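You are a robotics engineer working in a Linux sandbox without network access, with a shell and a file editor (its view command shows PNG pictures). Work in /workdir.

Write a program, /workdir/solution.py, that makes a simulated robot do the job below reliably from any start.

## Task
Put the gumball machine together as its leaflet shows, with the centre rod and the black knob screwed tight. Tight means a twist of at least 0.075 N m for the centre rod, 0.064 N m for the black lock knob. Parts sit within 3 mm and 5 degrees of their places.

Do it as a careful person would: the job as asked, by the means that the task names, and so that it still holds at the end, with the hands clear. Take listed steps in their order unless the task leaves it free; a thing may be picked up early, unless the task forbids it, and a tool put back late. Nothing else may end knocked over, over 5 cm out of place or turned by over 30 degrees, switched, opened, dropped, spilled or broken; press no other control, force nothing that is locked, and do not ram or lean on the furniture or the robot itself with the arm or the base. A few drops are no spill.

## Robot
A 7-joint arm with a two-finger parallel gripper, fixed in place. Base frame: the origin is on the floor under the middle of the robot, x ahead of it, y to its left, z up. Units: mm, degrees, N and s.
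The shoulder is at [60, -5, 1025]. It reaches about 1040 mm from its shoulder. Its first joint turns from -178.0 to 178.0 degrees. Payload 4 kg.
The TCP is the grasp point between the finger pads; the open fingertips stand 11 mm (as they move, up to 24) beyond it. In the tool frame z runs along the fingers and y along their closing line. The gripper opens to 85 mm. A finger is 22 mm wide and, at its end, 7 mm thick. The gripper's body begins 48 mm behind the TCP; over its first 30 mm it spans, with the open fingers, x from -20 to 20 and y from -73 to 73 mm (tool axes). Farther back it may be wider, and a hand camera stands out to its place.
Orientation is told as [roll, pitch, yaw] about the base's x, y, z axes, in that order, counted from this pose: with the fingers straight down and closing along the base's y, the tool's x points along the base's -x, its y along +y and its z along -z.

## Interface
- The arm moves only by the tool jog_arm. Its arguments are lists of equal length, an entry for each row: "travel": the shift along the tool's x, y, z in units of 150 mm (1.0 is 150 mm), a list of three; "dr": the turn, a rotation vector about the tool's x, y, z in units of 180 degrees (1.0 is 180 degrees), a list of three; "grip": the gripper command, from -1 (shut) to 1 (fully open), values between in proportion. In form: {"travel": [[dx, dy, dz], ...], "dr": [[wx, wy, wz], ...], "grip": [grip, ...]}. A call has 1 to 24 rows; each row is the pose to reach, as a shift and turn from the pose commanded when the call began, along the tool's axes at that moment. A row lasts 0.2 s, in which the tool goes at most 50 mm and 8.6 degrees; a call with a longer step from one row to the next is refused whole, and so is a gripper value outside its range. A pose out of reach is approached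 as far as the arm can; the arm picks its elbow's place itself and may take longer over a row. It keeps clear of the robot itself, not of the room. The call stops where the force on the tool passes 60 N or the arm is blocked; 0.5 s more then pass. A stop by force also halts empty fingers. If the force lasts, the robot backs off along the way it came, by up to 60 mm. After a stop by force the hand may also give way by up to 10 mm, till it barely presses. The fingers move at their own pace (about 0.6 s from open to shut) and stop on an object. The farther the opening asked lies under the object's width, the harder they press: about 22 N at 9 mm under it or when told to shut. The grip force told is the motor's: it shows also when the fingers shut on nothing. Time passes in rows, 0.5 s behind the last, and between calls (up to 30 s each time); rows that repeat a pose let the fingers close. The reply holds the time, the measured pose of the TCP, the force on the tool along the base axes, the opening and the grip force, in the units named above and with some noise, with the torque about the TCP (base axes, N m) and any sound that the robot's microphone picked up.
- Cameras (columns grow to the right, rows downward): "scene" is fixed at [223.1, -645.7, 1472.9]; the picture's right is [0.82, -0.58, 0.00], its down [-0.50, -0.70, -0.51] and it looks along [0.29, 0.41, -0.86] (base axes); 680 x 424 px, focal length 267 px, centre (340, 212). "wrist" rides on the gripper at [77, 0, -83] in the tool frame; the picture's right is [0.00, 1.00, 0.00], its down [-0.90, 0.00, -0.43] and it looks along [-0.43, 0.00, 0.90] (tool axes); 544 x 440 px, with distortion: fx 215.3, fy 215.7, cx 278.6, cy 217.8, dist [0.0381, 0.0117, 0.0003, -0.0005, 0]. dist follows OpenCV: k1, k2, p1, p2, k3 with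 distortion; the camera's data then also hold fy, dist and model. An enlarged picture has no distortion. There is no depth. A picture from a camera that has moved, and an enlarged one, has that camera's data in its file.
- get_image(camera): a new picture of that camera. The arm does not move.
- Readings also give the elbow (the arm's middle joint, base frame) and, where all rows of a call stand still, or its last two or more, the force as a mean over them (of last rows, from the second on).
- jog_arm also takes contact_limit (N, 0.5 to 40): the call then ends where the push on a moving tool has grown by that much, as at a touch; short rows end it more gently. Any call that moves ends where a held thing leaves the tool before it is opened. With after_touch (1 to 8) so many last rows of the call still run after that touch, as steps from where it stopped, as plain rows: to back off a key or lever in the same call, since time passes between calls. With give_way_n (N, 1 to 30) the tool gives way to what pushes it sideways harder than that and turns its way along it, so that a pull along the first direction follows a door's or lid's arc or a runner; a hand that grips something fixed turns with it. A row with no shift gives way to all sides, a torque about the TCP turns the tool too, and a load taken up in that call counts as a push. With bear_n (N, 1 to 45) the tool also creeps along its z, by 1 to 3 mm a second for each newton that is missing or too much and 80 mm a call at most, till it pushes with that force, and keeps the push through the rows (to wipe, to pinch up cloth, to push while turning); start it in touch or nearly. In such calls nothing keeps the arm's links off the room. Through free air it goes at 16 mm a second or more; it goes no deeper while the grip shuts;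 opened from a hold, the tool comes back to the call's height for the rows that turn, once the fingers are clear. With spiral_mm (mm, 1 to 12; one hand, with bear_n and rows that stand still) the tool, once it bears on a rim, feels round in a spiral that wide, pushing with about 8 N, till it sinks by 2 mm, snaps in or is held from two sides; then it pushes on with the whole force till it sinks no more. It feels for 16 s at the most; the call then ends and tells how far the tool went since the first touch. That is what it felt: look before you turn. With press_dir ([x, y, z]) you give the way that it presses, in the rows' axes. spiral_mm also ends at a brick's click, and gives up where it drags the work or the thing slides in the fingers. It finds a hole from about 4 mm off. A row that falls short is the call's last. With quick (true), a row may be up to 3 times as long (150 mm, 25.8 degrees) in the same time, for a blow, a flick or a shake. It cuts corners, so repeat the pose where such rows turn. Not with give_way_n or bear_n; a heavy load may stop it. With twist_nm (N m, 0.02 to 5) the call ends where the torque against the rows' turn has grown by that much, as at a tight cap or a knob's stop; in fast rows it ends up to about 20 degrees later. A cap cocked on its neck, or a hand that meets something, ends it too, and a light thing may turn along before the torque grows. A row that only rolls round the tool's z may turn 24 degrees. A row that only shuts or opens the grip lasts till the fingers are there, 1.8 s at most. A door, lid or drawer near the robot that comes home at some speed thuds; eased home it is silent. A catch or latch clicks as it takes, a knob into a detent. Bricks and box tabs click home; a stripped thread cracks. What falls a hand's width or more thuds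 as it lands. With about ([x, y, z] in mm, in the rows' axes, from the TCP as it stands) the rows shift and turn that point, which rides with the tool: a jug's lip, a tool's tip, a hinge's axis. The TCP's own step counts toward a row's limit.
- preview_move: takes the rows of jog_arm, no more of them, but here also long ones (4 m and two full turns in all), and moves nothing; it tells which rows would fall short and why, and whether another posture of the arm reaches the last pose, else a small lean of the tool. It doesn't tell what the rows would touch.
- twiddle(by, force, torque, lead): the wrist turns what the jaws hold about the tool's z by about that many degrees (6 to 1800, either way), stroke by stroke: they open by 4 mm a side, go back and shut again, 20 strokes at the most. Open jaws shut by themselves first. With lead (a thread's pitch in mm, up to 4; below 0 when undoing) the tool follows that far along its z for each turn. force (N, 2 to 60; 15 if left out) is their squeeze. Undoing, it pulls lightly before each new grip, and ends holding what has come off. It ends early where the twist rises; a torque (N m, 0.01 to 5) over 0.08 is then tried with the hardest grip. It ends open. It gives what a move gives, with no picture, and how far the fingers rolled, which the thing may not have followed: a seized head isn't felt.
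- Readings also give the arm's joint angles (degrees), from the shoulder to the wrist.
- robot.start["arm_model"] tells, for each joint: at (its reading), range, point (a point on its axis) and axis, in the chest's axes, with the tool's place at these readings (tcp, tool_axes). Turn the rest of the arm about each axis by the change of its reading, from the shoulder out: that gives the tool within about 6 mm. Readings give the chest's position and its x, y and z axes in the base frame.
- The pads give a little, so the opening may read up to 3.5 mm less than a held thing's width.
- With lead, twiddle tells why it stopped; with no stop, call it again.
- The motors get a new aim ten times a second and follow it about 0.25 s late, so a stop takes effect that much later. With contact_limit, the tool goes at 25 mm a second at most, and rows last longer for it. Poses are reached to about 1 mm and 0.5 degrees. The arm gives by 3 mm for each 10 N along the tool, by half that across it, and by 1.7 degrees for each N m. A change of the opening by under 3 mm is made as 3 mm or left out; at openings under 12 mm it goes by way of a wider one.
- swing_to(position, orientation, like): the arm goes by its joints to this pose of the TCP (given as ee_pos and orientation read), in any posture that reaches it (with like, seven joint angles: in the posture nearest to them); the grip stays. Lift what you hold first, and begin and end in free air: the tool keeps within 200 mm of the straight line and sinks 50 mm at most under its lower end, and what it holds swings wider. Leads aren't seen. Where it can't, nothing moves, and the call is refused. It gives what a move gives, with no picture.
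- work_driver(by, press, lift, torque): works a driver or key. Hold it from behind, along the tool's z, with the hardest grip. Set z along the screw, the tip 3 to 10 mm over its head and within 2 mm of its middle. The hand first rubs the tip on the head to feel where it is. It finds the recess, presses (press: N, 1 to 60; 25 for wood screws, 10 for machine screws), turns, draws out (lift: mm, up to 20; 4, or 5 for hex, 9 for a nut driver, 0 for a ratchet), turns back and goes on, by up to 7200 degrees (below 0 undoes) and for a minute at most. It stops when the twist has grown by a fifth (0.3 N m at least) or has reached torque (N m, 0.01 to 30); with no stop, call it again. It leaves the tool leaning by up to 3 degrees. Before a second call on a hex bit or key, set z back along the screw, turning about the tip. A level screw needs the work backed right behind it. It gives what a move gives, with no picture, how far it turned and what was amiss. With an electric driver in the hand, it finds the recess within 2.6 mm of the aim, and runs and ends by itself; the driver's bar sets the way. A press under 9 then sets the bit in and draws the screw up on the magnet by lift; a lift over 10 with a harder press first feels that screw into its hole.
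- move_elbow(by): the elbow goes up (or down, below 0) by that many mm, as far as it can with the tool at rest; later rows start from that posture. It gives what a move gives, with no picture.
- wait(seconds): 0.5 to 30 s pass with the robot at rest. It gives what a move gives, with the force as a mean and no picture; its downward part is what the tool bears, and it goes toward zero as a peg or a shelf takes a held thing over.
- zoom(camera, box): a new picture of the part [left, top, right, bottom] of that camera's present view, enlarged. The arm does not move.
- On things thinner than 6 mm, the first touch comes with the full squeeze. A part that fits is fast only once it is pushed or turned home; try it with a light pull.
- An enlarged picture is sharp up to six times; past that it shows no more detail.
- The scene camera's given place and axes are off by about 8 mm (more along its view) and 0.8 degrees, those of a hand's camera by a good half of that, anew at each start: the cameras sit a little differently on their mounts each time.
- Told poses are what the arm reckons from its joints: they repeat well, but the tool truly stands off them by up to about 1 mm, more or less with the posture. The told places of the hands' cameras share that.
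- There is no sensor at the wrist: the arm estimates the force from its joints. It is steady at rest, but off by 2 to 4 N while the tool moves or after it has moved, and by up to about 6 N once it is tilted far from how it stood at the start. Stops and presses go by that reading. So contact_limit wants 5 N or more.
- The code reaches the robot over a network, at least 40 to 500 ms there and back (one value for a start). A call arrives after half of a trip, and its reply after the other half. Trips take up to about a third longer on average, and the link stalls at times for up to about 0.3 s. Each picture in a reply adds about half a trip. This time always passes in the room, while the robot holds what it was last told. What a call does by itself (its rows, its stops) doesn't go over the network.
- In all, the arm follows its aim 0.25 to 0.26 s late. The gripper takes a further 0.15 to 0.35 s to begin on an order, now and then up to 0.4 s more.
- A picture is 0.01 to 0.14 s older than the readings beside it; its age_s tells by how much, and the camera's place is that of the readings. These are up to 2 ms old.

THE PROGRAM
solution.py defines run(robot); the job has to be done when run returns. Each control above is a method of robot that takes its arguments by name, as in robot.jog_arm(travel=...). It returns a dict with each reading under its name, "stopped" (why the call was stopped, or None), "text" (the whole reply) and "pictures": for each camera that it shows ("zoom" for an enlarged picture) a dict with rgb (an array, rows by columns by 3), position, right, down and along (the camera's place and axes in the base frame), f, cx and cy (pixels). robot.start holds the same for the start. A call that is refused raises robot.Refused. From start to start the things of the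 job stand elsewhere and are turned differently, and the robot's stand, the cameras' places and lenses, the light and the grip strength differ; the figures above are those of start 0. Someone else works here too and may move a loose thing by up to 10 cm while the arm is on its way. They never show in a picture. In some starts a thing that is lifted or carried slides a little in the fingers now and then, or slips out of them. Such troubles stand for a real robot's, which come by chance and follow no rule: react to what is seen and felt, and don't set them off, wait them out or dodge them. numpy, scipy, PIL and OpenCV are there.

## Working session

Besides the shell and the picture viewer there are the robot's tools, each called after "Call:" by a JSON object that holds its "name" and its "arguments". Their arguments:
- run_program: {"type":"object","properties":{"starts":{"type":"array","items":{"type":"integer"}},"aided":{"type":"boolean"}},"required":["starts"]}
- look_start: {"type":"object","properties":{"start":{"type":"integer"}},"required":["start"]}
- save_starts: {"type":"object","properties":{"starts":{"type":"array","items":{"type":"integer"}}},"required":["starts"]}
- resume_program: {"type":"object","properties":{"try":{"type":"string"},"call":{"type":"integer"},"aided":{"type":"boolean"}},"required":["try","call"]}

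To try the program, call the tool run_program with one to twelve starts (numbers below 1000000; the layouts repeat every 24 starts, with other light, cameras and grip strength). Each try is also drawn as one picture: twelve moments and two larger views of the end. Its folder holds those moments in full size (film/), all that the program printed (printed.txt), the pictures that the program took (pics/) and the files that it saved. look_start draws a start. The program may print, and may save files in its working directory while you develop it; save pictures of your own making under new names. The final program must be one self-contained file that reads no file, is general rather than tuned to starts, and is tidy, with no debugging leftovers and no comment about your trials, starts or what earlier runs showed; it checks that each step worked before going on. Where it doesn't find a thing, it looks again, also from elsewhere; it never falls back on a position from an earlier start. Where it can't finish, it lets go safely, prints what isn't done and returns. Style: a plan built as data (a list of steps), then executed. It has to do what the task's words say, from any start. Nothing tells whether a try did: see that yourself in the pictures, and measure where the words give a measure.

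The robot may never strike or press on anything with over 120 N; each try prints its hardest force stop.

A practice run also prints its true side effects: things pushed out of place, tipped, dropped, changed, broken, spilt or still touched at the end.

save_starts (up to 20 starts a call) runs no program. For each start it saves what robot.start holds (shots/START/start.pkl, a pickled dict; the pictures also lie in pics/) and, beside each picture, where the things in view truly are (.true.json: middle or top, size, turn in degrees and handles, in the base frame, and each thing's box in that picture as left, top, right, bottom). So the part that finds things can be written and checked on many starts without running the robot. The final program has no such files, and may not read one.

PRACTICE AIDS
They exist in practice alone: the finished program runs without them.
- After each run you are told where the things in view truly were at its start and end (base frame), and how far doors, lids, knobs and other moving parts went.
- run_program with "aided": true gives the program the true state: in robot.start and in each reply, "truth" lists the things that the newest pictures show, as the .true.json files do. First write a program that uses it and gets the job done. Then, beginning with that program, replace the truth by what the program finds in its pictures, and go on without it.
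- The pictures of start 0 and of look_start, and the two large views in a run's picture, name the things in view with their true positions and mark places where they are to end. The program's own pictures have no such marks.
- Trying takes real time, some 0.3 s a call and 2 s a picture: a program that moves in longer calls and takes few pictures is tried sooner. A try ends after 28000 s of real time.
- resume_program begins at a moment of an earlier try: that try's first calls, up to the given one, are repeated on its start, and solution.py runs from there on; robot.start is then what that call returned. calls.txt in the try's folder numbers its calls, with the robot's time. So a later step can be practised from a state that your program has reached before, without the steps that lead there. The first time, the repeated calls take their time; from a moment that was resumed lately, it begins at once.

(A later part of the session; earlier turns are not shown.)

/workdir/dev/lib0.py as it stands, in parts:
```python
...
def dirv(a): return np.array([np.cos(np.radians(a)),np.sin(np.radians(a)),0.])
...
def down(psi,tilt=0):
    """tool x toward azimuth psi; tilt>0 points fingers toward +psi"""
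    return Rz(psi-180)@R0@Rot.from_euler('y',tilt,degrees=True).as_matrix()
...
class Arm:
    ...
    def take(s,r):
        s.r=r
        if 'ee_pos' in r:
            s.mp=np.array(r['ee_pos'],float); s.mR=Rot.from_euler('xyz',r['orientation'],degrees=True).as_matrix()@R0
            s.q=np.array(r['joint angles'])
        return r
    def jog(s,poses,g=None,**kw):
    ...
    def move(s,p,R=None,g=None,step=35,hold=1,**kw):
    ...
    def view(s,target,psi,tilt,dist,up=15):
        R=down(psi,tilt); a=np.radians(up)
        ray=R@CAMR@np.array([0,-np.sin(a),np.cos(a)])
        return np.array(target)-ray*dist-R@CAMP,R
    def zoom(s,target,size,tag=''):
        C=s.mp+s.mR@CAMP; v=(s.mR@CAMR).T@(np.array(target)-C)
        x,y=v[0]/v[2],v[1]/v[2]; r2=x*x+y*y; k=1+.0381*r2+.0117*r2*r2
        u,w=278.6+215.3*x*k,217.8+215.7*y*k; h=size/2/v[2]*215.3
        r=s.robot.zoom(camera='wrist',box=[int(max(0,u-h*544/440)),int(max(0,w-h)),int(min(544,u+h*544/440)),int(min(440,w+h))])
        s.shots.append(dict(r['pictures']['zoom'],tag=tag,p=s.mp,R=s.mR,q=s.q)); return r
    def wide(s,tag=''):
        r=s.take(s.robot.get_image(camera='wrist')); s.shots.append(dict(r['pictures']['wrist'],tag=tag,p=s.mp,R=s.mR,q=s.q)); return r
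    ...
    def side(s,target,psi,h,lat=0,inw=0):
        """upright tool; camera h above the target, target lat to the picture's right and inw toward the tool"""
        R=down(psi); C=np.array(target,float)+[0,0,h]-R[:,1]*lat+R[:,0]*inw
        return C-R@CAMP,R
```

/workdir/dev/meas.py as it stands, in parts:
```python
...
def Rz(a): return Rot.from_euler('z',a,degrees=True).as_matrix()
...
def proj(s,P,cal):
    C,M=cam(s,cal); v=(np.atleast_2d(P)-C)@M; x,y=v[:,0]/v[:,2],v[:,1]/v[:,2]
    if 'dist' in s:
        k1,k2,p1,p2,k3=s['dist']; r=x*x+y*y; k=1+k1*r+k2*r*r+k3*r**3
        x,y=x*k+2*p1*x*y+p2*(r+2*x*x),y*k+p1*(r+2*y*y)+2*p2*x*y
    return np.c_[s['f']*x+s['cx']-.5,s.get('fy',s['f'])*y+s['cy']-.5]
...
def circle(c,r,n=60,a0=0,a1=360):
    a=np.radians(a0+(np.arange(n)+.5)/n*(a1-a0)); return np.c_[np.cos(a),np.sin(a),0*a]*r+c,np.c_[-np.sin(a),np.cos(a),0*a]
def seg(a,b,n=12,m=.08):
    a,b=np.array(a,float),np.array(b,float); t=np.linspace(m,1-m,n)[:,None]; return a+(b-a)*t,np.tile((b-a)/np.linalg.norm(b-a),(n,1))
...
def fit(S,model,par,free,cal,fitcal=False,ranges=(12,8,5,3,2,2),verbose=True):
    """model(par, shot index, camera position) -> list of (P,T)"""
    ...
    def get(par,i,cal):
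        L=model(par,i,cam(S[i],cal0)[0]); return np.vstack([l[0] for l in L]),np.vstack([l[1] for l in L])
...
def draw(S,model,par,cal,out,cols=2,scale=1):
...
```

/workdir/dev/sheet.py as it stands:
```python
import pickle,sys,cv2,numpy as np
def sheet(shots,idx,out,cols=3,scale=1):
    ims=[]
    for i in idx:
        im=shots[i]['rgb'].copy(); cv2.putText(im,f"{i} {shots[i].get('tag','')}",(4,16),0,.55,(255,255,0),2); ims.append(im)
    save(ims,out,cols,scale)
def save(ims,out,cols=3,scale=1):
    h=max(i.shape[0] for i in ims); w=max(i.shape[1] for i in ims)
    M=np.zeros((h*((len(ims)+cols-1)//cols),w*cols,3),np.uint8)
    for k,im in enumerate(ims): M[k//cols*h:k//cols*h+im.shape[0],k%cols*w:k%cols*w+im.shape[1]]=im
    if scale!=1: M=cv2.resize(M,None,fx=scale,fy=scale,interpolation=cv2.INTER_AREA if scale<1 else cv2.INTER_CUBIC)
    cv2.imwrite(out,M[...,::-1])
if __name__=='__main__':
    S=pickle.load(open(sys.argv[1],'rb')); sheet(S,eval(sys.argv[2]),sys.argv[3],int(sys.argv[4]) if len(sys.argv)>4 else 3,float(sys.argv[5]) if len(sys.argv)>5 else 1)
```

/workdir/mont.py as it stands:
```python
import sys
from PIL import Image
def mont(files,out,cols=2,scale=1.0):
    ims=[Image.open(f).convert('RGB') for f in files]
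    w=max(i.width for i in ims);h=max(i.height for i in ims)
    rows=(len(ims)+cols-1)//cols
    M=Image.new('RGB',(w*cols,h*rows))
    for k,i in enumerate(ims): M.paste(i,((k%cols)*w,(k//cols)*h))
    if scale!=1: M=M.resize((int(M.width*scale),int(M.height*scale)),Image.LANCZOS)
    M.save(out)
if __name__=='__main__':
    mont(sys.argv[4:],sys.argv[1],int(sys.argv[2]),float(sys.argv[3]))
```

```bash
cd /workdir; cat > dev/m1.py <<'EOF'
from meas import *
A=pickle.load(open('runs/005_start0/shots.pkl','rb'))
ims=[]
for i in range(8):
    s=A[i]; u=proj(s,[435,-524,869],np.zeros(6))[0].round().astype(int); print(i,u-50)
    im=cv2.resize(s['rgb'][u[1]-50:u[1]+50,u[0]-50:u[0]+50],None,fx=3,fy=3,interpolation=cv2.INTER_CUBIC); ims.append(im)
save(ims,'tmp/a.png',4)
EOF
python3 dev/m1.py
```

```text
0 [219 174]
1 [222 173]
2 [228 178]
3 [222 183]
4 [218 182]
5 [227 148]
6 [223 207]
7 [458 203]
```

View /workdir/tmp/a.png

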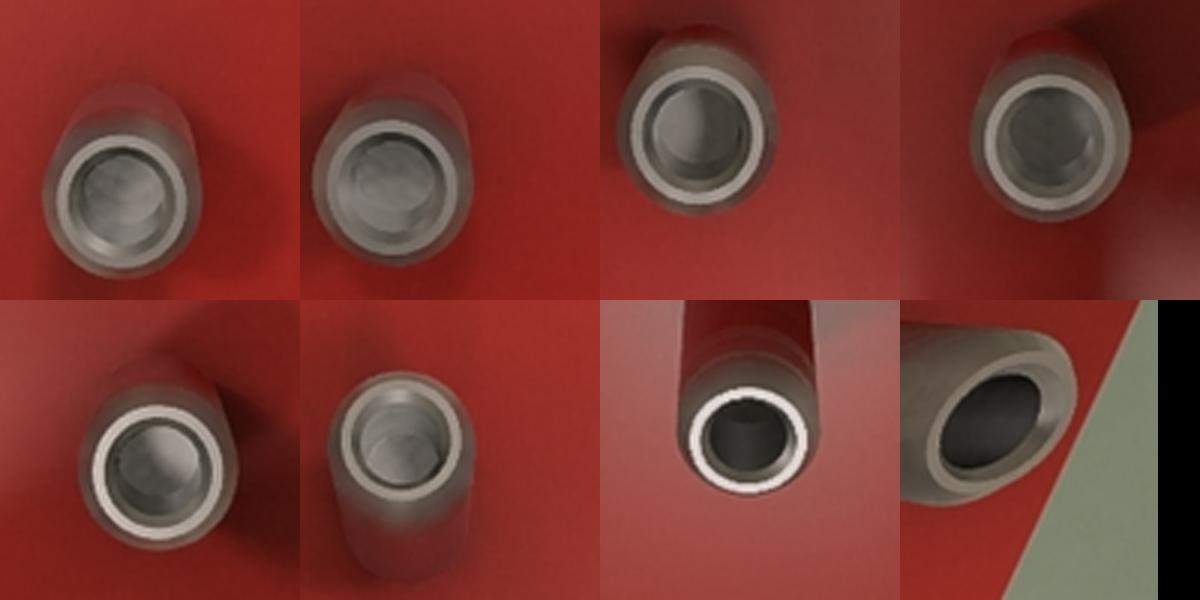

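```bash
cd /workdir; cat > dev/m1.py <<'EOF'
from meas import *
np.set_printoptions(suppress=True)
A=pickle.load(open('runs/005_start0/shots.pkl','rb'))
org=[(219,174),(222,173),(228,178),(222,183),(218,182),(227,148),(223,207),(458,203)]
pk=[(122,198),(93,186),(98,135),(151,142),(158,171),(102,136),(149,140),(95,118)]
U={i:np.array(org[i])+(np.array(pk[i])+.5)/3-.5 for i in range(8)}
S={i:A[i] for i in range(8)}
def res(x): return np.concatenate([proj(S[i],x[:3],x[3:])[0]-U[i] for i in S]+[x[3:6]*.05,x[6:]*.5])
o=least_squares(res,[435,-524,869,0,0,0,0,0,0]); print(o.x.round(2),o.fun.round(1))
cal=o.x[3:]
def body(p,i,C):
    R=Rz(p['yaw']); o=np.array([p['x'],p['y'],0]); w,d,rc=p['w'],p['d'],12
    L=[circle([0,0,p['z']],p['ro'],40),circle([0,0,p['z']],p['ri'],40)]
    z=p['zt']; L+=[seg([w,-d+rc,z],[w,d-rc,z],25),seg([-w,-d+rc,z],[-w,d-rc,z],25),seg([-w+rc,d,z],[w-rc,d,z],25),seg([-w+rc,-d,z],[w-rc,-d,z],25)]
    return [(P@R.T+o,T@R.T) for P,T in L]
par=dict(x=o.x[0],y=o.x[1],z=o.x[2],yaw=-134,w=47,d=47,zt=o.x[2]-35,ro=5.7,ri=4.6)
draw({i:S[i] for i in (0,2,5,7)},body,par,cal,'tmp/a.png',2,1)
EOF
python3 dev/m1.py
```

```text
[ 438.43 -524.49  869.08    2.28    0.47   -5.44   -0.04    0.02    0.77] [ 0.4  0.8  0.2 -0.4  0.2 -0.3 -0.4 -0.2 -0.5  0.1 -0.1  0.   0.2 -0.
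  0.   0.   0.1  0.  -0.3 -0.   0.   0.4]
```

View /workdir/tmp/a.png

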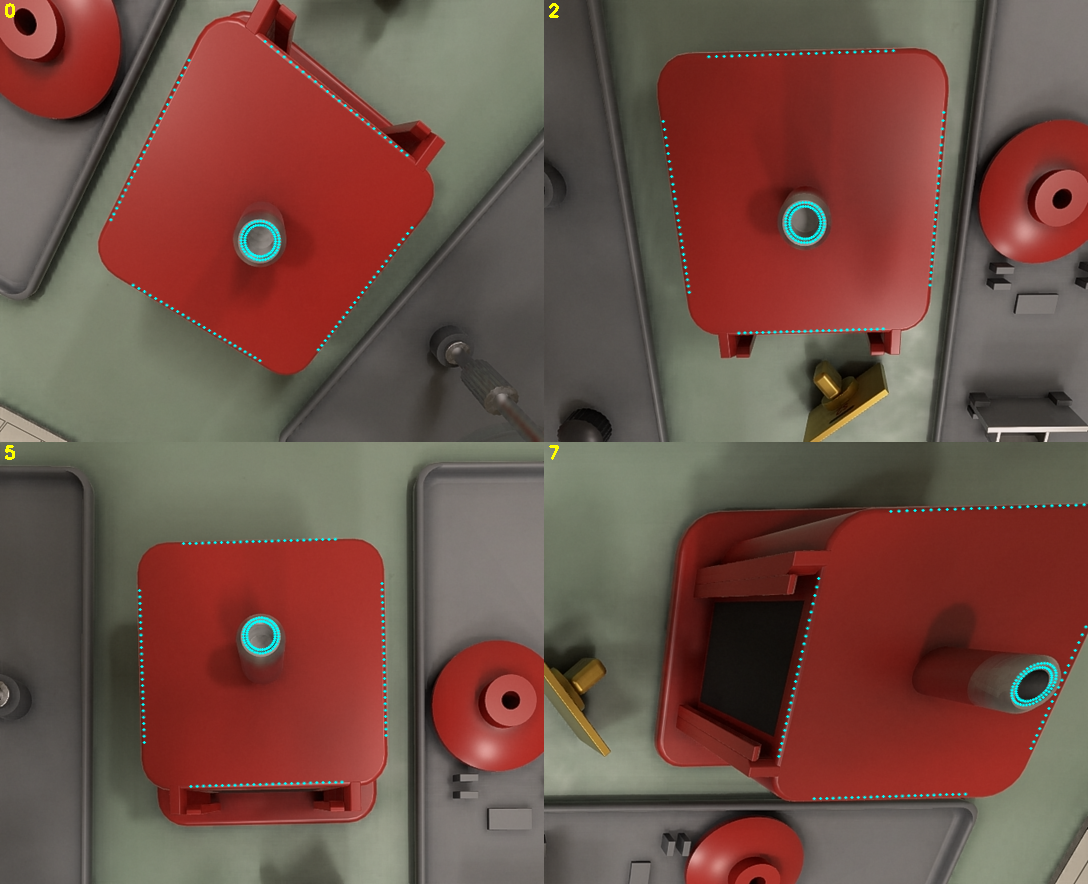

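```bash
cd /workdir; cat >> dev/m1.py <<'EOF'
par,cal=fit(S,body,par,list(par),cal,True,ranges=(4,3,2,2))
np.save('dev/cal5.npy',cal)
def rings(spec,extra=None):
    def m(p,i,C):
        o=np.array([p['x'],p['y'],0]); L=[]; a=np.degrees(np.arctan2(C[1]-o[1],C[0]-o[0])); far=np.hypot(*(C-o)[:2])>40
        for r,z,part in spec:
            a0,a1=(0,360) if part=='all' else (a-70,a+70) if part=='near' else (a+110,a+250) if part=='far' else (a-110,a+110)
            if part in('near','far') and not far: continue
            if part=='wide' and not far: a0,a1=0,360
            L.append(circle(o+[0,0,p[z]],p[r],50,a0,a1))
        if extra: L+=extra(p,o)
        return L
    return m
def dv(a): return np.array([np.cos(np.radians(a)),np.sin(np.radians(a)),0])
jobs={
'hopper':((20,21,22,23),rings([('R','zt','all'),('Ri','zt','all'),('rh','zf','all'),('Rb','zb','near')]),dict(x=538,y=-260,R=56,Ri=53,zt=768,rh=8.5,zf=747,Rb=56,zb=744)),
'wheel':((24,25,26),rings([('R','zd','all'),('rb','zt','all'),('rc','zt','all'),('R','zb','near'),('rh','zc','far')],lambda p,o:[circle(o+dv(p['yaw']+k*120)*p['d']+[0,0,p['zd']],p['rp'],30) for k in range(3)]),dict(x=272,y=-718,R=46,zd=754,rb=8.7,zt=766,rc=12.5,zb=744,yaw=-135,d=31,rp=11,rh=14,zc=764)),
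'plate':((27,28,29,30),rings([('R','zd','all'),('rb','zt','all'),('rc','zt','all'),('rc','zd','near')],lambda p,o:[circle(o-dv(p['yaw'])*p['d']+[0,0,p['zd']],p['rp'],30)]),dict(x=183,y=-623,R=50,zd=747,rb=15.5,zt=759,rc=20,yaw=-135,d=31,rp=11)),
'lid':((31,32,33,34),rings([('R','zd','all'),('rb','zt','all'),('rc','zt','all'),('rc','zh','near')]),dict(x=348,y=-611,R=35,zd=751,rb=5,zt=770,rc=13,zh=760)),
'knob':((35,36,37,38),rings([('R','zt','all'),('R','zb','near')]),dict(x=440,y=-314,R=14.3,zt=760,zb=744)),
'globe':((39,41,42),rings([('ro','zt','all'),('ri','zt','all')]),dict(x=656,y=-393,ro=28,ri=26,zt=848)),
}
ims=[]
for k,(idx,m,p) in jobs.items():
    Sx={i:A[i] for i in idx}; print(k,end=' ')
    p,_=fit(Sx,m,p,['x','y'],cal,ranges=(12,8),verbose=False)
    p,_=fit(Sx,m,p,list(p),cal,ranges=(10,8,5,3,2))
    draw({i:A[i] for i in idx[:2]},m,p,cal,f'tmp/m_{k}.png',2)
EOF
python3 dev/m1.py && python3 mont.py tmp/a.png 2 0.8 tmp/m_{hopper,wheel,plate,lid,knob,globe}.png
```

```text
[ 438.43 -524.49  869.08    2.28    0.47   -5.44   -0.04    0.02    0.77] [ 0.4  0.8  0.2 -0.4  0.2 -0.3 -0.4 -0.2 -0.5  0.1 -0.1  0.   0.2 -0.
  0.   0.   0.1  0.  -0.3 -0.   0.   0.4]
{'x': 438.48, 'y': -524.46, 'z': 868.67, 'yaw': -134.35, 'w': 47.61, 'd': 47.5, 'zt': 833.74, 'ro': 5.32, 'ri': 5.32} cal [ 2.36 -0.23 -4.38 -0.07  0.07  0.66] med 0.19 1418
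hopper {'x': 537.99, 'y': -259.28, 'R': 55.98, 'Ri': 52.7, 'zt': 767.69, 'rh': 8.69, 'zf': 747.65, 'Rb': 56.04, 'zb': 747.12} cal [ 2.36 -0.23 -4.38 -0.07  0.07  0.66] med 0.36 670
wheel {'x': 271.54, 'y': -717.92, 'R': 46.01, 'zd': 753.54, 'rb': 8.7, 'zt': 765.56, 'rc': 13.01, 'zb': 743.64, 'yaw': -135.09, 'd': 30.01, 'rp': 11.36, 'rh': 14.97, 'zc': 763.62} cal [ 2.36 -0.23 -4.38 -0.07  0.07  0.66] med 0.17 898
plate {'x': 182.7, 'y': -623.25, 'R': 50.15, 'zd': 746.2, 'rb': 15.56, 'zt': 758.66, 'rc': 20.49, 'yaw': -134.86, 'd': 31.5, 'rp': 10.71} cal [ 2.36 -0.23 -4.38 -0.07  0.07  0.66] med 0.48 792
lid {'x': 348.35, 'y': -610.38, 'R': 34.97, 'zd': 753.37, 'rb': 4.69, 'zt': 769.41, 'rc': 13.03, 'zh': 760.49} cal [ 2.36 -0.23 -4.38 -0.07  0.07  0.66] med 0.49 676
knob {'x': 440.1, 'y': -313.84, 'R': 14.29, 'zt': 757.48, 'zb': 742.97} cal [ 2.36 -0.23 -4.38 -0.07  0.07  0.66] med 0.89 306
globe {'x': 655.47, 'y': -393.04, 'ro': 26.83, 'ri': 26.83, 'zt': 845.16} cal [ 2.36 -0.23 -4.38 -0.07  0.07  0.66] med 0.07 132
```

View /workdir/tmp/a.png

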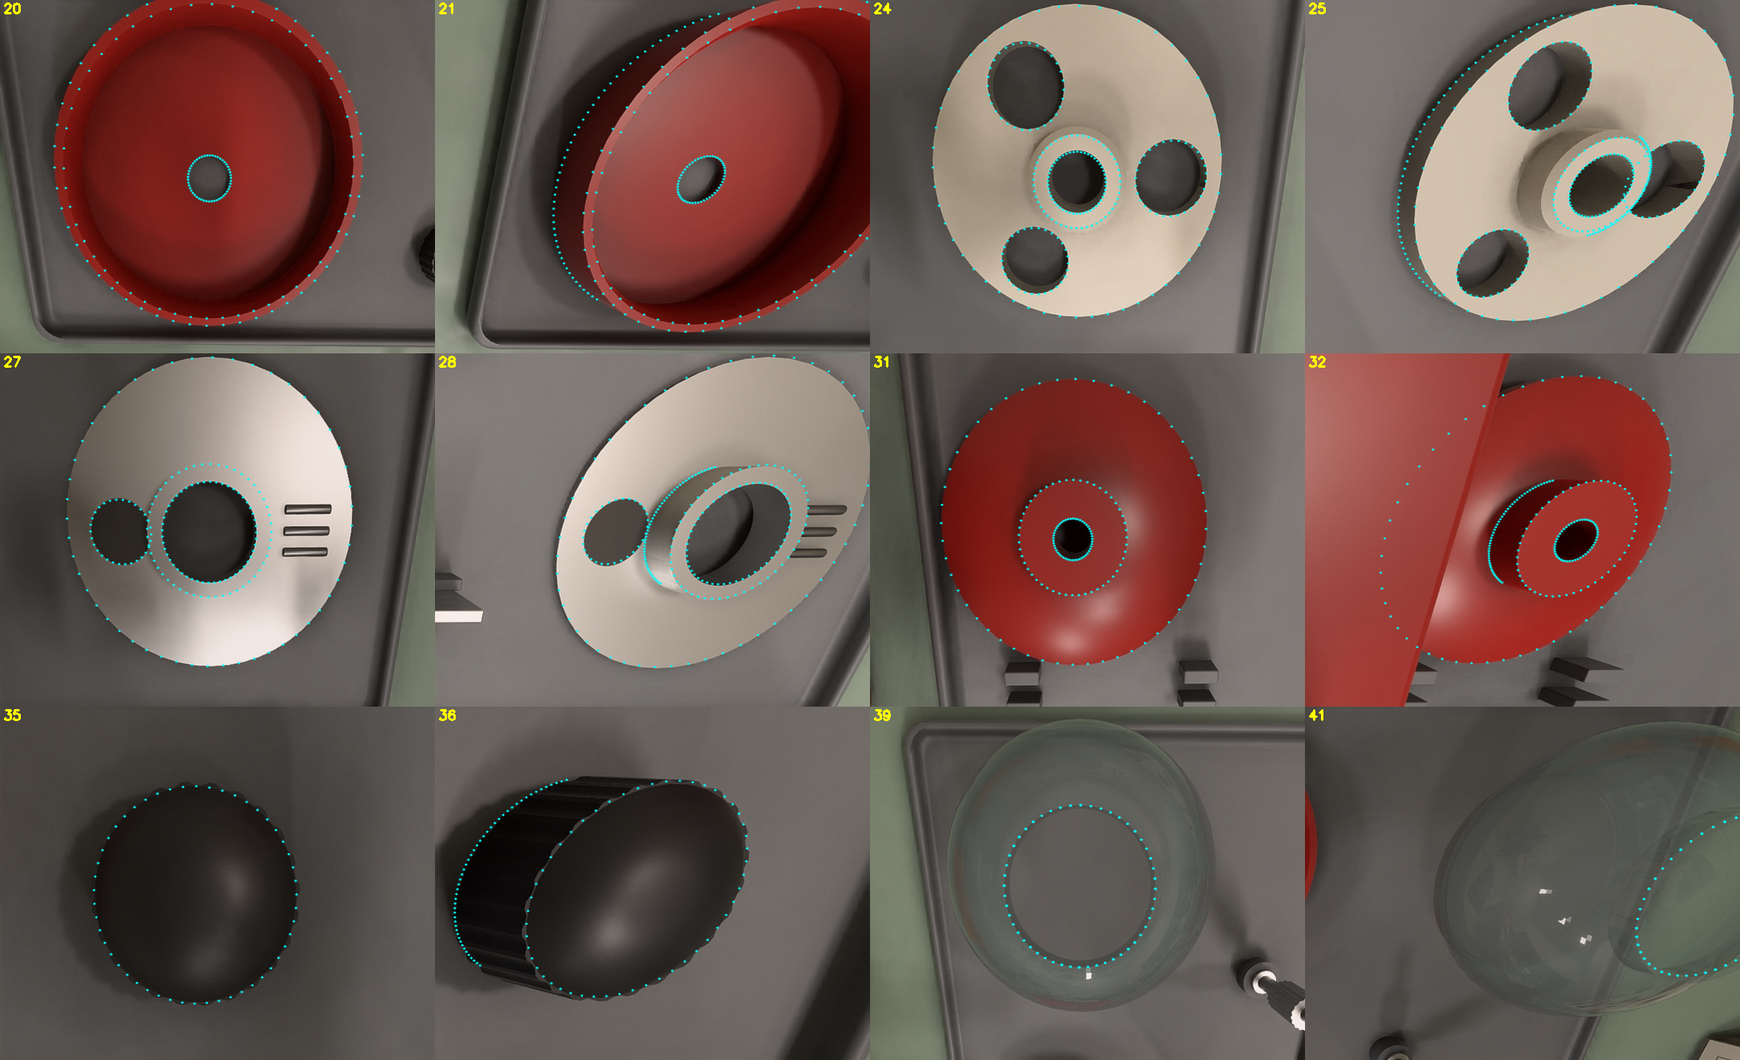

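```bash
cd /workdir; cat > dev/m2.py <<'EOF'
from meas import *
np.set_printoptions(suppress=True)
A=pickle.load(open('runs/005_start0/shots.pkl','rb')); cal=np.load('dev/cal5.npy')
def box_edges(lo,hi):
    E=[]
    for ax in range(3):
        a,b=[(1,2),(0,2),(0,1)][ax]
        for sa in (0,1):
            for sb in (0,1):
                p=np.array(lo,float); p[a]=(lo,hi)[sa][a]; p[b]=(lo,hi)[sb][b]; q=p.copy(); q[ax]=hi[ax]; E.append((p,q))
    return E
def hidden(P,C,boxes):
    h=np.zeros(len(P),bool); D=C-P; D=np.where(abs(D)<1e-9,1e-9,D)
    for lo,hi in boxes:
        t0=(np.array(lo)+.15-P)/D; t1=(np.array(hi)-.15-P)/D
        a=np.minimum(t0,t1).max(1); b=np.maximum(t0,t1).min(1); h|=(a<b)&(b>0)
    return h
def boxmodel(fn,draw_n=None):
    cache={}
    def m(p,i,C):
        R=Rz(p['yaw'])@Rot.from_euler('x',p.get('tilt',0),degrees=True).as_matrix(); o=np.array([p['x'],p['y'],p['z']])
        B=fn(p); L=[seg(a,b,10,.15) for lo,hi in B[:draw_n] for a,b in box_edges(lo,hi)]
        P=np.vstack([l[0] for l in L]);T=np.vstack([l[1] for l in L])
        key=(i,tuple(C.round(6)))
        if key not in cache: cache[key]=~hidden(P,R.T@(C-o),B)
        v=cache[key]; return [(P[v]@R.T+o,T[v]@R.T)]
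    m.cache=cache
    return m
def chute(p): return [([-p['w'],-p['t'],0],[p['w'],0,p['h']]),
    ([p['a']-p['wt'],-p['d']+2,p['zb']],[p['a'],-p['t'],p['hs']]),([-p['a'],-p['d']+2,p['zb']],[-p['a']+p['wt'],-p['t'],p['hs']]),
    ([-p['a'],-p['d'],p['zb']],[p['a'],-p['d']+2,p['hf']]),([-p['a'],-p['d'],p['zb']],[p['a'],-p['t'],p['zb']+2])]
def coin(p): return [([-p['w'],-p['t'],0],[p['w'],0,p['h']]),([-p['a'],-p['d'],p['z0']],[p['a'],-9,p['z1']])]
def rails(p): return [([p['xi'],-p['yo'],10],[p['xo'],-47.5,p['zs']]),([-p['xo'],-p['yo'],10],[-p['xi'],-47.5,p['zs']]),
    ([p['xl'],-p['yo'],10],[p['xi'],-p['yl'],p['zl']]),([-p['xi'],-p['yo'],10],[-p['xl'],-p['yl'],p['zl']]),([-47.5,-47.5,0],[47.5,47.5,94])]
if __name__=='__main__':
  for k,idx,m,p in (('chute',(12,13,14,15),boxmodel(chute),dict(x=251.7,y=-529.2,z=743.6,yaw=-135,w=30,t=4,h=35,a=17,wt=2,d=28,zb=2,hs=20,hf=18)),
    ('coin',(16,17,18,19),boxmodel(coin),dict(x=337,y=-453.5,z=739.6,yaw=84,tilt=7,w=30,t=4,h=47,a=5,d=28,z0=4,z1=34)),
    ('rails',(8,9,10,11),boxmodel(rails,4),dict(x=438.48,y=-524.46,z=739.7,yaw=-134.35,xi=31,xo=35,yo=57.5,yl=54.5,xl=25,zs=94,zl=88))):
    S={i:A[i] for i in idx}
    if k!='rails': p,_=fit(S,m,p,['x','y','yaw'],cal,ranges=(14,10,6)); m.cache.clear()
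    p,_=fit(S,m,p,[q for q in p if q!='z' and (k!='rails' or q not in('x','y','yaw'))],cal,ranges=(10,8,5,3,2)); m.cache.clear()
    draw(S,m,p,cal,f'tmp/m_{k}.png',4)
EOF
python3 dev/m2.py && python3 mont.py tmp/a.png 1 0.9 tmp/m_{chute,coin,rails}.png
```

```text
{'x': 252.12, 'y': -528.84, 'yaw': -134.73} cal [ 2.36 -0.23 -4.38 -0.07  0.07  0.66] med 2.26 985
{'x': 251.88, 'y': -528.39, 'yaw': -135.0, 'w': 29.7, 't': 3.7, 'h': 34.77, 'a': 16.29, 'wt': 1.62, 'd': 27.3, 'zb': 1.59, 'hs': 19.6, 'hf': 17.68} cal [ 2.36 -0.23 -4.38 -0.07  0.07  0.66] med 0.61 857
{'x': 337.3, 'y': -453.5, 'yaw': 84.9} cal [ 2.36 -0.23 -4.38 -0.07  0.07  0.66] med 2.1 366
{'x': 338.04, 'y': -453.15, 'yaw': 84.21, 'tilt': 6.02, 'w': 29.77, 't': 4.28, 'h': 46.76, 'a': 5.57, 'd': 28.74, 'z0': 5.78, 'z1': 32.42} cal [ 2.36 -0.23 -4.38 -0.07  0.07  0.66] med 0.48 259
{'xi': 30.71, 'xo': 33.38, 'yo': 57.64, 'yl': 53.64, 'xl': 25.21, 'zs': 94.27, 'zl': 92.06} cal [ 2.36 -0.23 -4.38 -0.07  0.07  0.66] med 0.64 882
```

View /workdir/tmp/a.png

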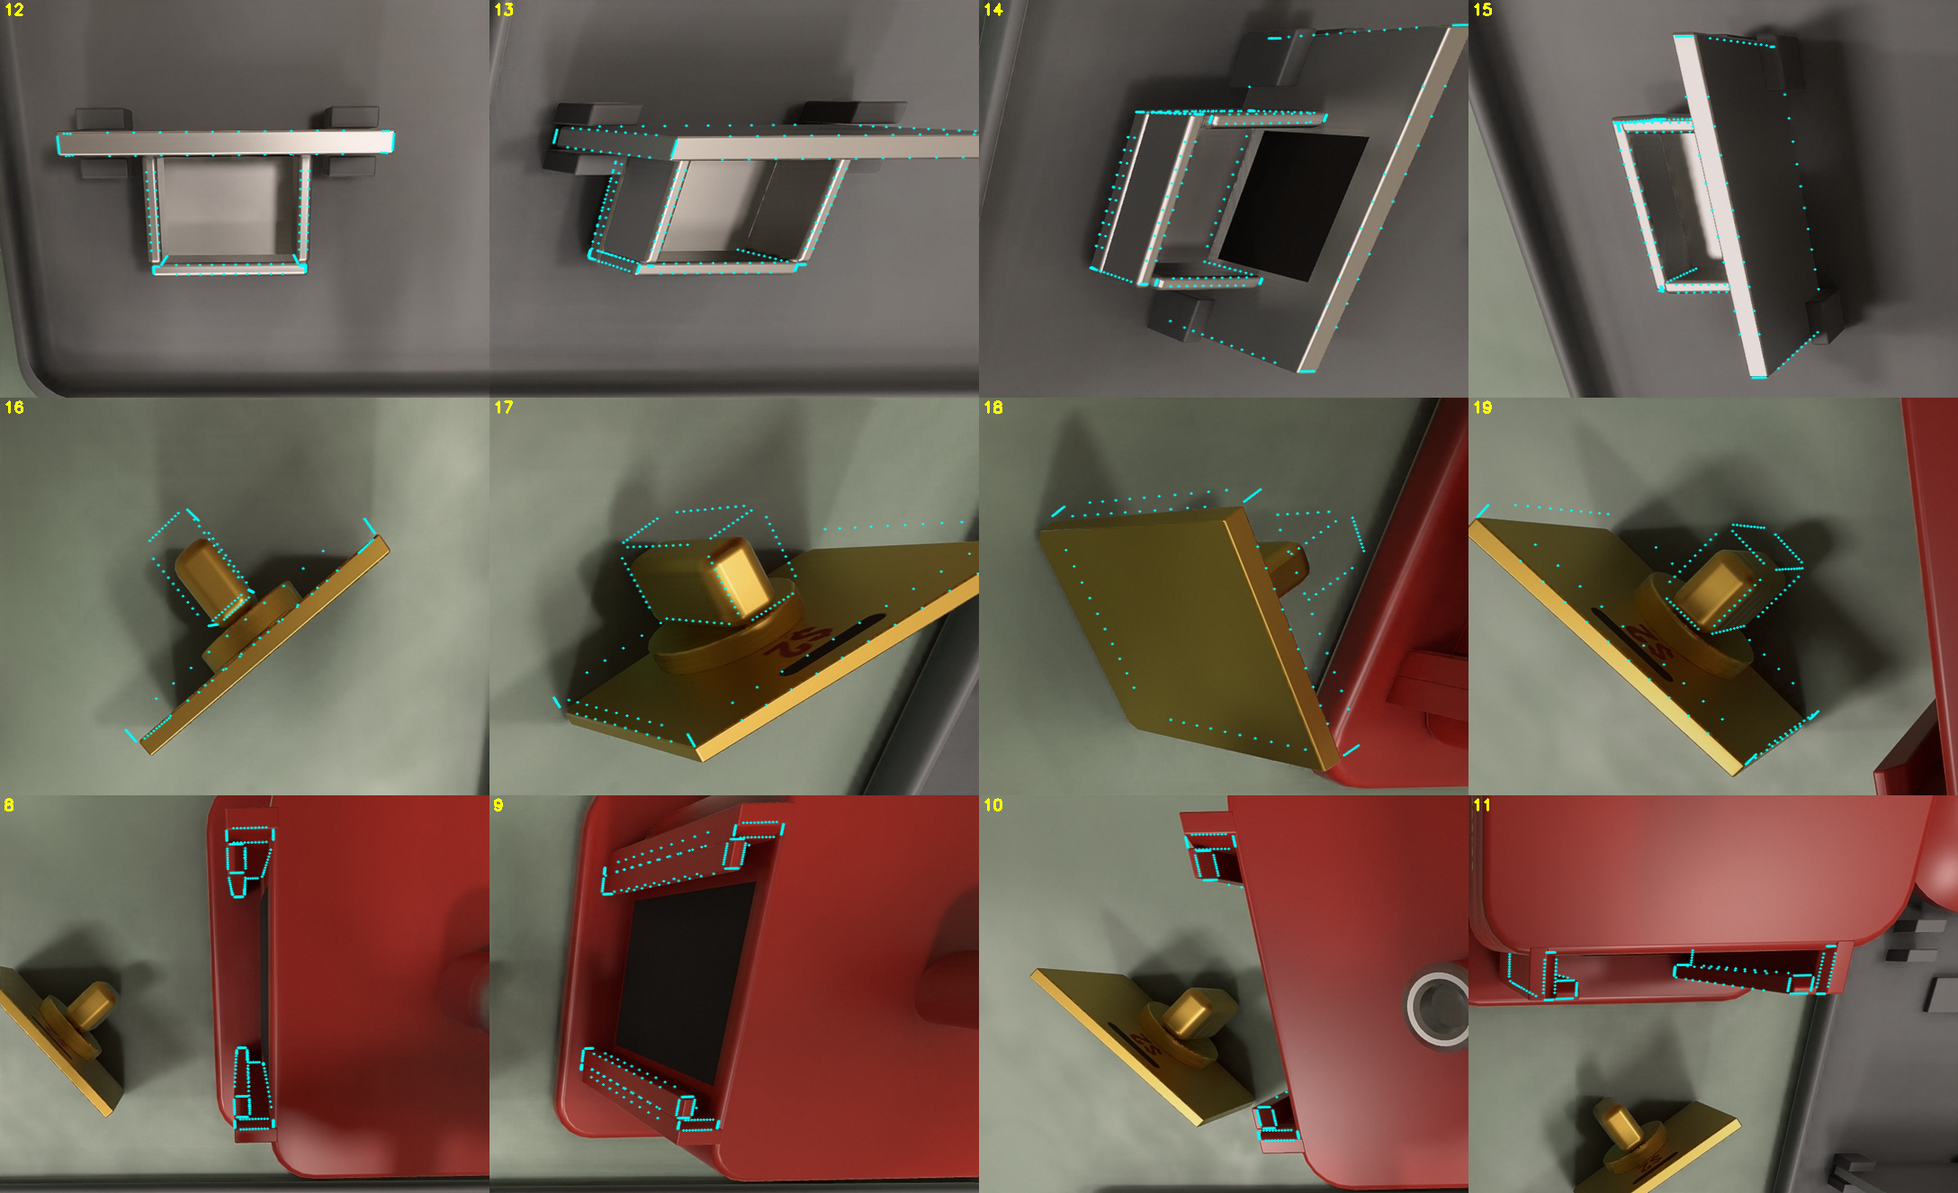

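```bash
cd /workdir; cat > dev/m3.py <<'EOF'
from m2 import *
def rect(s,o,ex,ey,x0,x1,y0,y1,k=10,step=5,gain=1.5):
    X,Y=np.meshgrid(np.arange(x0,x1,1/k),np.arange(y1,y0,-1/k)); P=o+X[...,None]*ex+Y[...,None]*ey
    u=proj(s,P.reshape(-1,3),cal).reshape(X.shape+(2,)).astype(np.float32)
    im=cv2.remap(s['rgb'],u[...,0],u[...,1],cv2.INTER_CUBIC); im=(255*np.clip(im/255*gain,0,1)**.7).astype(np.uint8)
    for x in range(int(np.ceil(x0/step)*step),int(x1),step):
        c=int((x-x0)*k); cv2.line(im,(c,0),(c,8),(0,255,255)); cv2.putText(im,str(x),(c-10,20),0,.35,(0,255,255))
        for y in range(int(np.ceil(y0/step)*step),int(y1),step): cv2.circle(im,(c,int((y1-y)*k)),1,(0,255,255),-1)
    for y in range(int(np.ceil(y0/step)*step),int(y1),step): cv2.putText(im,str(y),(0,int((y1-y)*k)+4),0,.35,(0,255,255))
    return im
if __name__=='__main__':
    R=Rz(-134.35); o=np.array([438.48,-524.46,739.7]); ims=[]
    for i in (8,9,10,11): ims.append(rect(A[i],o+[0,0,94],R[:,0],R[:,1],18,42,-63,-42,16))
    for i in (8,9,10,11): ims.append(rect(A[i],o+[0,0,94],R[:,0],R[:,1],-42,-18,-63,-42,16))
    for i in (7,9): ims.append(rect(A[i],o-R[:,1]*57.6,R[:,0],np.array([0,0,1.]),-42,-18,78,99,16))
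    ims.append(rect(A[9],o-R[:,1]*57.6,R[:,0],np.array([0,0,1.]),-42,42,0,99,3.4,10))
    ims.append(rect(A[7],o-R[:,1]*47.5,R[:,0],np.array([0,0,1.]),-42,42,0,99,3.4,10))
    save(ims,'tmp/a.png',4)
    S={i:A[i] for i in (16,17,18,19)}; m=boxmodel(coin)
    p=dict(x=334.3,y=-452.9,z=739.6,yaw=84,tilt=7,w=30,t=4,h=47,a=4,d=27,z0=4,z1=32)
    p,_=fit(S,m,p,['x','y','yaw','tilt'],cal,ranges=(10,6)); m.cache.clear()
    p,_=fit(S,m,p,[q for q in p if q!='z'],cal,ranges=(8,5,3,2)); m.cache.clear()
    draw(S,m,p,cal,'tmp/b.png',4)
EOF
python3 dev/m3.py && python3 - <<'EOF'
from PIL import Image
a=Image.open('/workdir/tmp/a.png');b=Image.open('/workdir/tmp/b.png');b=b.resize((a.width,b.height*a.width//b.width))
m=Image.new('RGB',(a.width,a.height+b.height));m.paste(a,(0,0));m.paste(b,(0,a.height));m.save('/workdir/tmp/a.png')
EOF
```

```text
{'x': 333.74, 'y': -452.79, 'yaw': 84.23, 'tilt': 6.89} cal [ 2.36 -0.23 -4.38 -0.07  0.07  0.66] med 2.07 563
{'x': 334.06, 'y': -452.56, 'yaw': 83.9, 'tilt': 6.83, 'w': 29.81, 't': 3.37, 'h': 47.27, 'a': 3.71, 'd': 26.73, 'z0': 2.76, 'z1': 31.46} cal [ 2.36 -0.23 -4.38 -0.07  0.07  0.66] med 0.58 444
```

View /workdir/tmp/a.png

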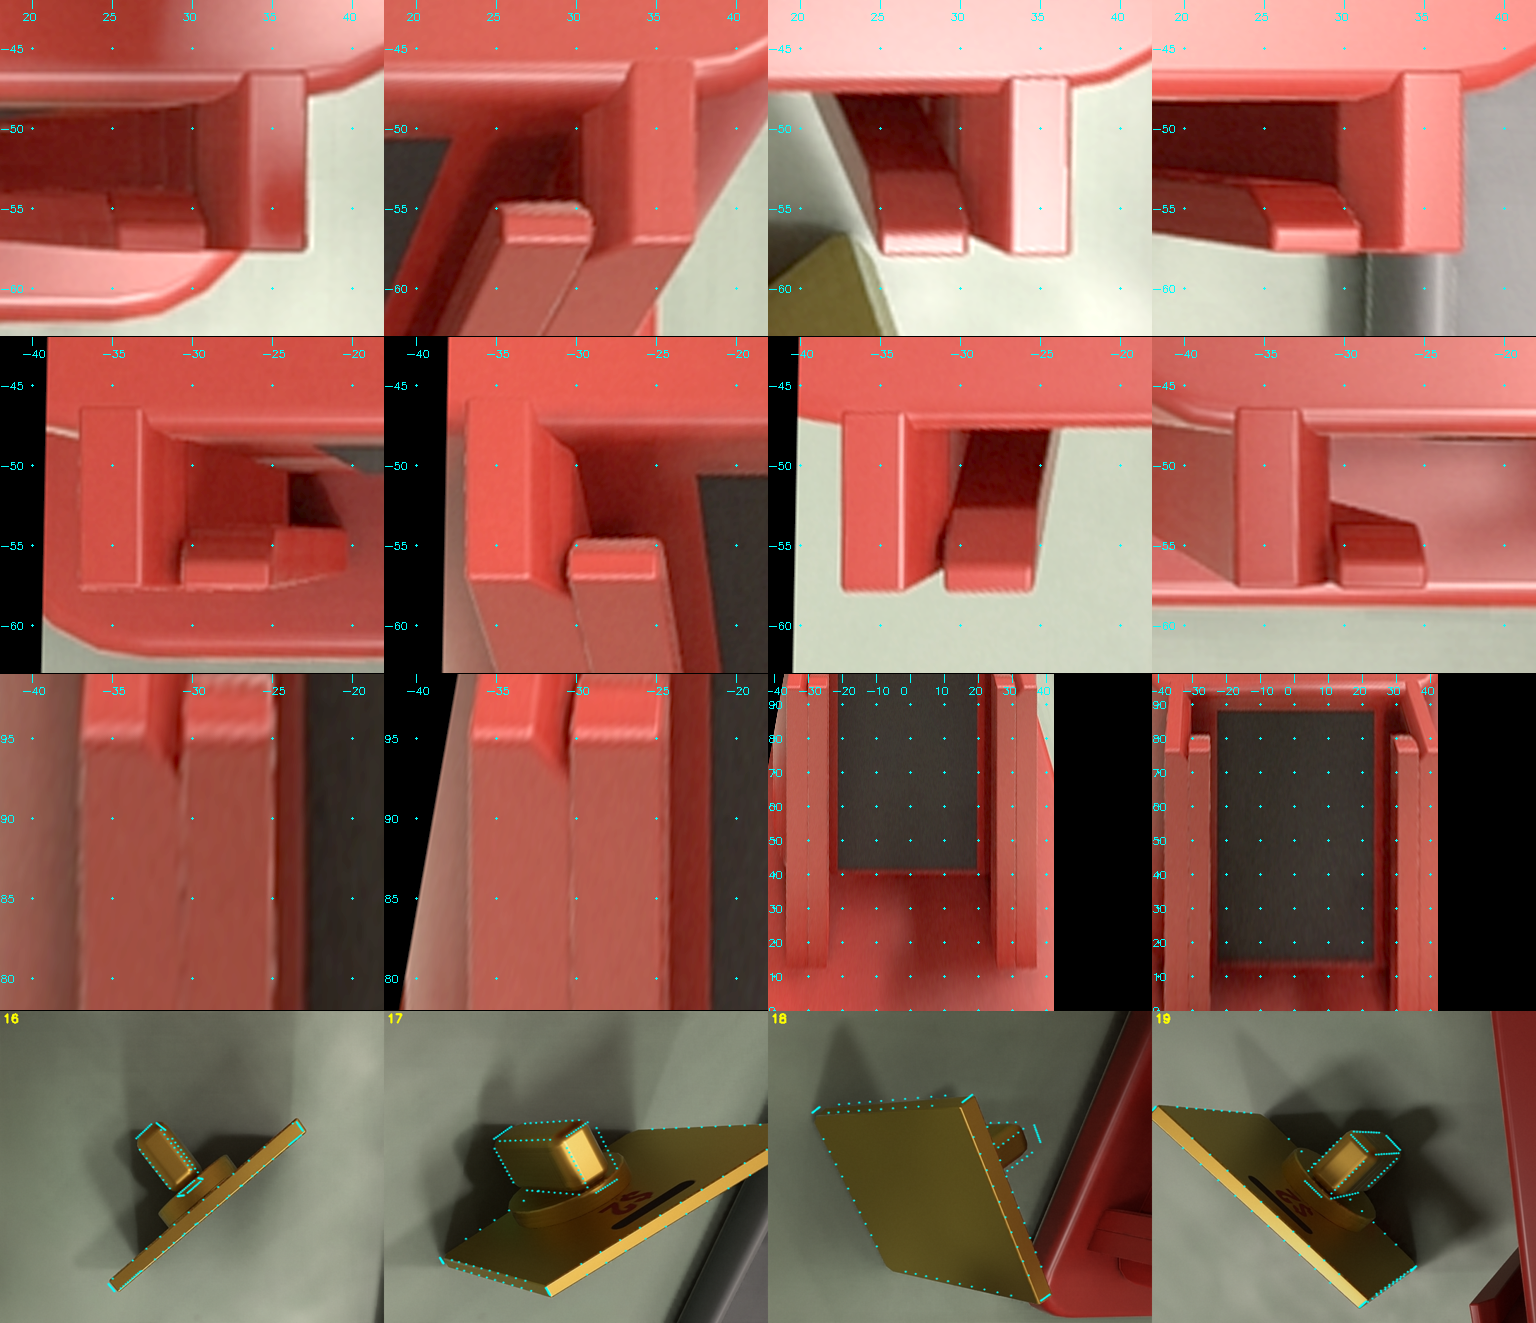

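```bash
cd /workdir; cat > dev/e3.py <<'EOF'
def run(robot):
    A=Arm(robot); T={t['name'].split()[-1]:t for t in robot.start['truth']}
    c={k:np.array(t['centre']) for k,t in T.items()}
    A.move([330,-400,980],down(-50))
    for i,b in enumerate([[0,0,680,424]]): pass
    b=c['body']+dirv(T['body']['yaw']+90)*3; b[2]=869
    for psi in (-150,-60,30):
        p,R=A.side(b,psi,150,0,60); A.move(p,R,hold=3); A.zoom(b,110,'body')
    for k,psi,tilt,d,size,dz in (('rod',-47,50,200,150,0),('rod',-47,50,200,60,-35),('rod',-47,50,200,60,35),('globe',-25,50,240,150,0),('globe',-25,50,240,80,35),('globe',-25,50,240,120,-30),('globe',-25,20,240,150,0)):
        p,R=A.view(c[k]+[0,0,dz],psi,tilt,d,8)
        if dz==0: A.move([A.p[0],A.p[1],960]); A.move([p[0],p[1],960],R); A.move(p,R,hold=3); print(p,A.q)
        A.zoom(c[k]+[0,0,dz],size,k)
    A.move([A.p[0],A.p[1],960]); A.move([330,-400,1000],down(-50,60))
    for g in (1,.4,-.2,-.7,-1):
        r=A.move(A.p,A.R,g,hold=5); print(g,r['opening'],r['gripper_force']); A.wide('g%.1f'%g)
        s=robot.start['pictures']['scene']; v=np.array([s['right'],s['down'],s['along']])@(A.p-A.R[:,2]*70-s['position']); u=v[:2]/v[2]*s['f']+[s['cx'],s['cy']]
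        if g in(1,-1): A.shots.append(dict(robot.zoom(camera='scene',box=[int(max(0,u[0]-110)),int(max(0,u[1]-70)),int(min(680,u[0]+110)),int(min(424,u[1]+70))])['pictures']['zoom'],tag='scene',p=A.mp,R=A.mR))
    A.move([300,-380,1150],down(-50,140),1); A.wide('up')
    A.move([330,-400,980],down(-50))
    A.move(b+[0,0,40],down(-140),-.1); r=A.move(b+[0,0,0],hold=3); print(r['text'])
    r=A.move(A.p,g=-1,hold=5); print(r['text']); r=A.take(robot.wait(seconds=1)); print(r['text'])
    r=A.move(b+[0,0,25],step=8); r=A.take(robot.wait(seconds=1)); print(r['text']); A.wide('lift')
    A.move(A.p,down(-50)); A.move(A.p+[-30,40,0],down(30))
    r=A.jog([(A.p+[0,0,-d],A.R) for d in (8,16,20,23,26,29)],contact_limit=6); print(r['text'])
    A.move(A.p,g=0,hold=4); A.move(A.p+[0,0,60]); A.wide('end')
    A.save()
EOF
cat dev/lib0.py dev/e3.py > solution.py
```

```text
(no output)
```

Call:
{"name": "run_program", "arguments": {"starts": [6], "aided": true}}

```text
start 6: the program ran to its end; ended at 90 s after 53 calls; force stops 0; side effects: none; picture: runs/006_start6/film.png
truly, at the start (base frame, mm): red machine body middle [380.0, -590.0, 804.0], turned 30.0 degrees; gumball chute middle [280.0, -455.0, 757.0], turned -55.0 degrees; coin mechanism middle [217.0, -487.0, 762.0], turned 156.0 degrees; red hopper middle [472.0, -350.0, 756.0], turned -47.0 degrees; white dosing wheel middle [179.0, -754.0, 755.0], turned -40.0 degrees; silver brush plate middle [83.0, -641.0, 751.0], turned -163.0 degrees; clear globe middle [571.0, -457.0, 796.0], turned -135.0 degrees; red globe lid middle [267.0, -687.0, 757.0], turned -135.0 degrees; centre rod middle [468.0, -473.0, 812.0], turned -136.0 degrees; black lock knob middle [412.0, -433.0,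 753.0], turned 141.0 degrees; grey parts tray middle [166.0, -682.0, 748.0], turned -135.0 degrees
truly, at the end (base frame, mm): red machine body middle [349.0, -549.0, 804.0], turned -160.0 degrees; gumball chute middle [280.0, -455.0, 757.0], turned -55.0 degrees; coin mechanism middle [217.0, -487.0, 762.0], turned 156.0 degrees; red hopper middle [472.0, -350.0, 756.0], turned -47.0 degrees; white dosing wheel middle [179.0, -754.0, 755.0], turned -40.0 degrees; silver brush plate middle [83.0, -641.0, 751.0], turned -163.0 degrees; clear globe middle [571.0, -457.0, 796.0], turned -135.0 degrees; red globe lid middle [267.0, -687.0, 757.0], turned -135.0 degrees; centre rod middle [468.0, -473.0, 812.0], turned -136.0 degrees; black lock knob middle [412.0, -433.0, 753.0], turned 141.0 degrees; grey parts tray middle [498.0, -396.0, 749.0], turned -136.0 degrees; grey parts tray middle [166.0, -682.0, 748.0], turned -135.0 degrees; gumball machine leaflet middle [584.0, -733.0, 873.0], turned -128.0 degrees
 1 (row 1: joint 4 at its end (1 is at the shoulder); short by 7.0 mm and 4.0 degrees)']
STOP short
clock: 67.6
ee_pos: [379.3, -587.5, 869.5]
orientation: [0.0, 0.2, 40.0]
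force: [-1.2, 0.2, 0.2]
mean force: [-1.2, -0.1, 0.16]
torque: [0.14, -0.12, 0.18]
opening: 38.0
gripper_force: 0.0
joint angles: [-58.1, 58.9, 10.7, 42.8, -9.2, 78.8, -74.5]
elbow: [245.9, -309.0, 1241.0]
joints allow a turn about the tool's z of: [110.0, -270.0]
chest position: [0.1, 0.0, 1024.6]
chest axes: [[1.0, 0.0, 0.0], [0.0, 1.0, 0.0], [0.0, 0.0, 1.0]]
clock: 70.0
ee_pos: [378.6, -587.4, 869.6]
orientation: [0.1, 0.2, 40.0]
force: [-3.5, 2.7, -0.1]
mean force: [-2.85, 1.95, 0.44]
torque: [0.13, -0.37, 0.1]
opening: 15.6
gripper_force: 28.8
joint angles: [-58.1, 58.9, 10.7, 42.9, -9.2, 78.9, -74.5]
elbow: [245.9, -309.0, 1241.0]
joints allow a turn about the tool's z of: [110.0, -270.0]
chest position: [0.1, 0.1, 1024.6]
chest axes: [[1.0, 0.0, 0.0], [0.0, 1.0, -0.0001], [0.0, 0.0001, 1.0]]
clock: 71.8
ee_pos: [378.6, -587.4, 869.6]
orientation: [0.1, 0.2, 40.0]
force: [-3.5, 2.6, 0.1]
mean force: [-3.49, 2.72, 0.5]
torque: [0.14, -0.37, 0.11]
opening: 15.6
gripper_force: 28.4
joint angles: [-58.1, 58.9, 10.7, 42.9, -9.2, 78.9, -74.5]
elbow: [245.9, -309.0, 1241.0]
chest position: [0.1, 0.1, 1024.6]
chest axes: [[1.0, 0.0, 0.0], [0.0, 1.0, -0.0001], [0.0, 0.0001, 1.0]]
SHORT (array([ -1.9,   2.9, -22.8]), array([1.43, 0.94, 0.  ])) []
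STOP short
clock: 75.4
ee_pos: [376.6, -584.5, 871.2]
orientation: [1.6, -0.1, 40.0]
force: [-1.1, -0.6, -14.1]
mean force: [-0.93, -0.44, -14.25]
torque: [0.3, -0.34, -0.02]
opening: 15.6
gripper_force: 29.0
joint angles: [-58.3, 59.8, 10.9, 40.6, -9.2, 81.8, -74.6]
elbow: [247.0, -312.9, 1235.1]
chest position: [0.2, -0.2, 1024.6]
chest axes: [[1.0, 0.0, -0.0001], [0.0, 1.0, 0.0002], [0.0001, -0.0002, 1.0]]
SHORT (array([ 2.8, -3.9, 21.5]), array([-1.34, -0.88, -0.4 ])) []
STOP short
clock: 85.4
ee_pos: [348.3, -548.9, 873.4]
orientation: [1.6, 0.1, -149.9]
force: [0.7, -1.2, -12.2]
torque: [0.02, 0.2, 0.04]
opening: 15.6
gripper_force: 28.9
joint angles: [-72.5, 51.6, -22.8, 61.6, 19.1, 68.5, 81.2]
elbow: [152.9, -314.8, 1288.0]
joints allow a turn about the tool's z of: [290.0, -110.0]
chest position: [0.2, -0.2, 1024.6]
chest axes: [[1.0, 0.0, -0.0001], [0.0, 1.0, 0.0002], [0.0001, -0.0002, 1.0]]
stopped in row 6: the force on the tool changed by as much as was asked; the commanded pose now lies on the row's line, as far along as the tool got
```

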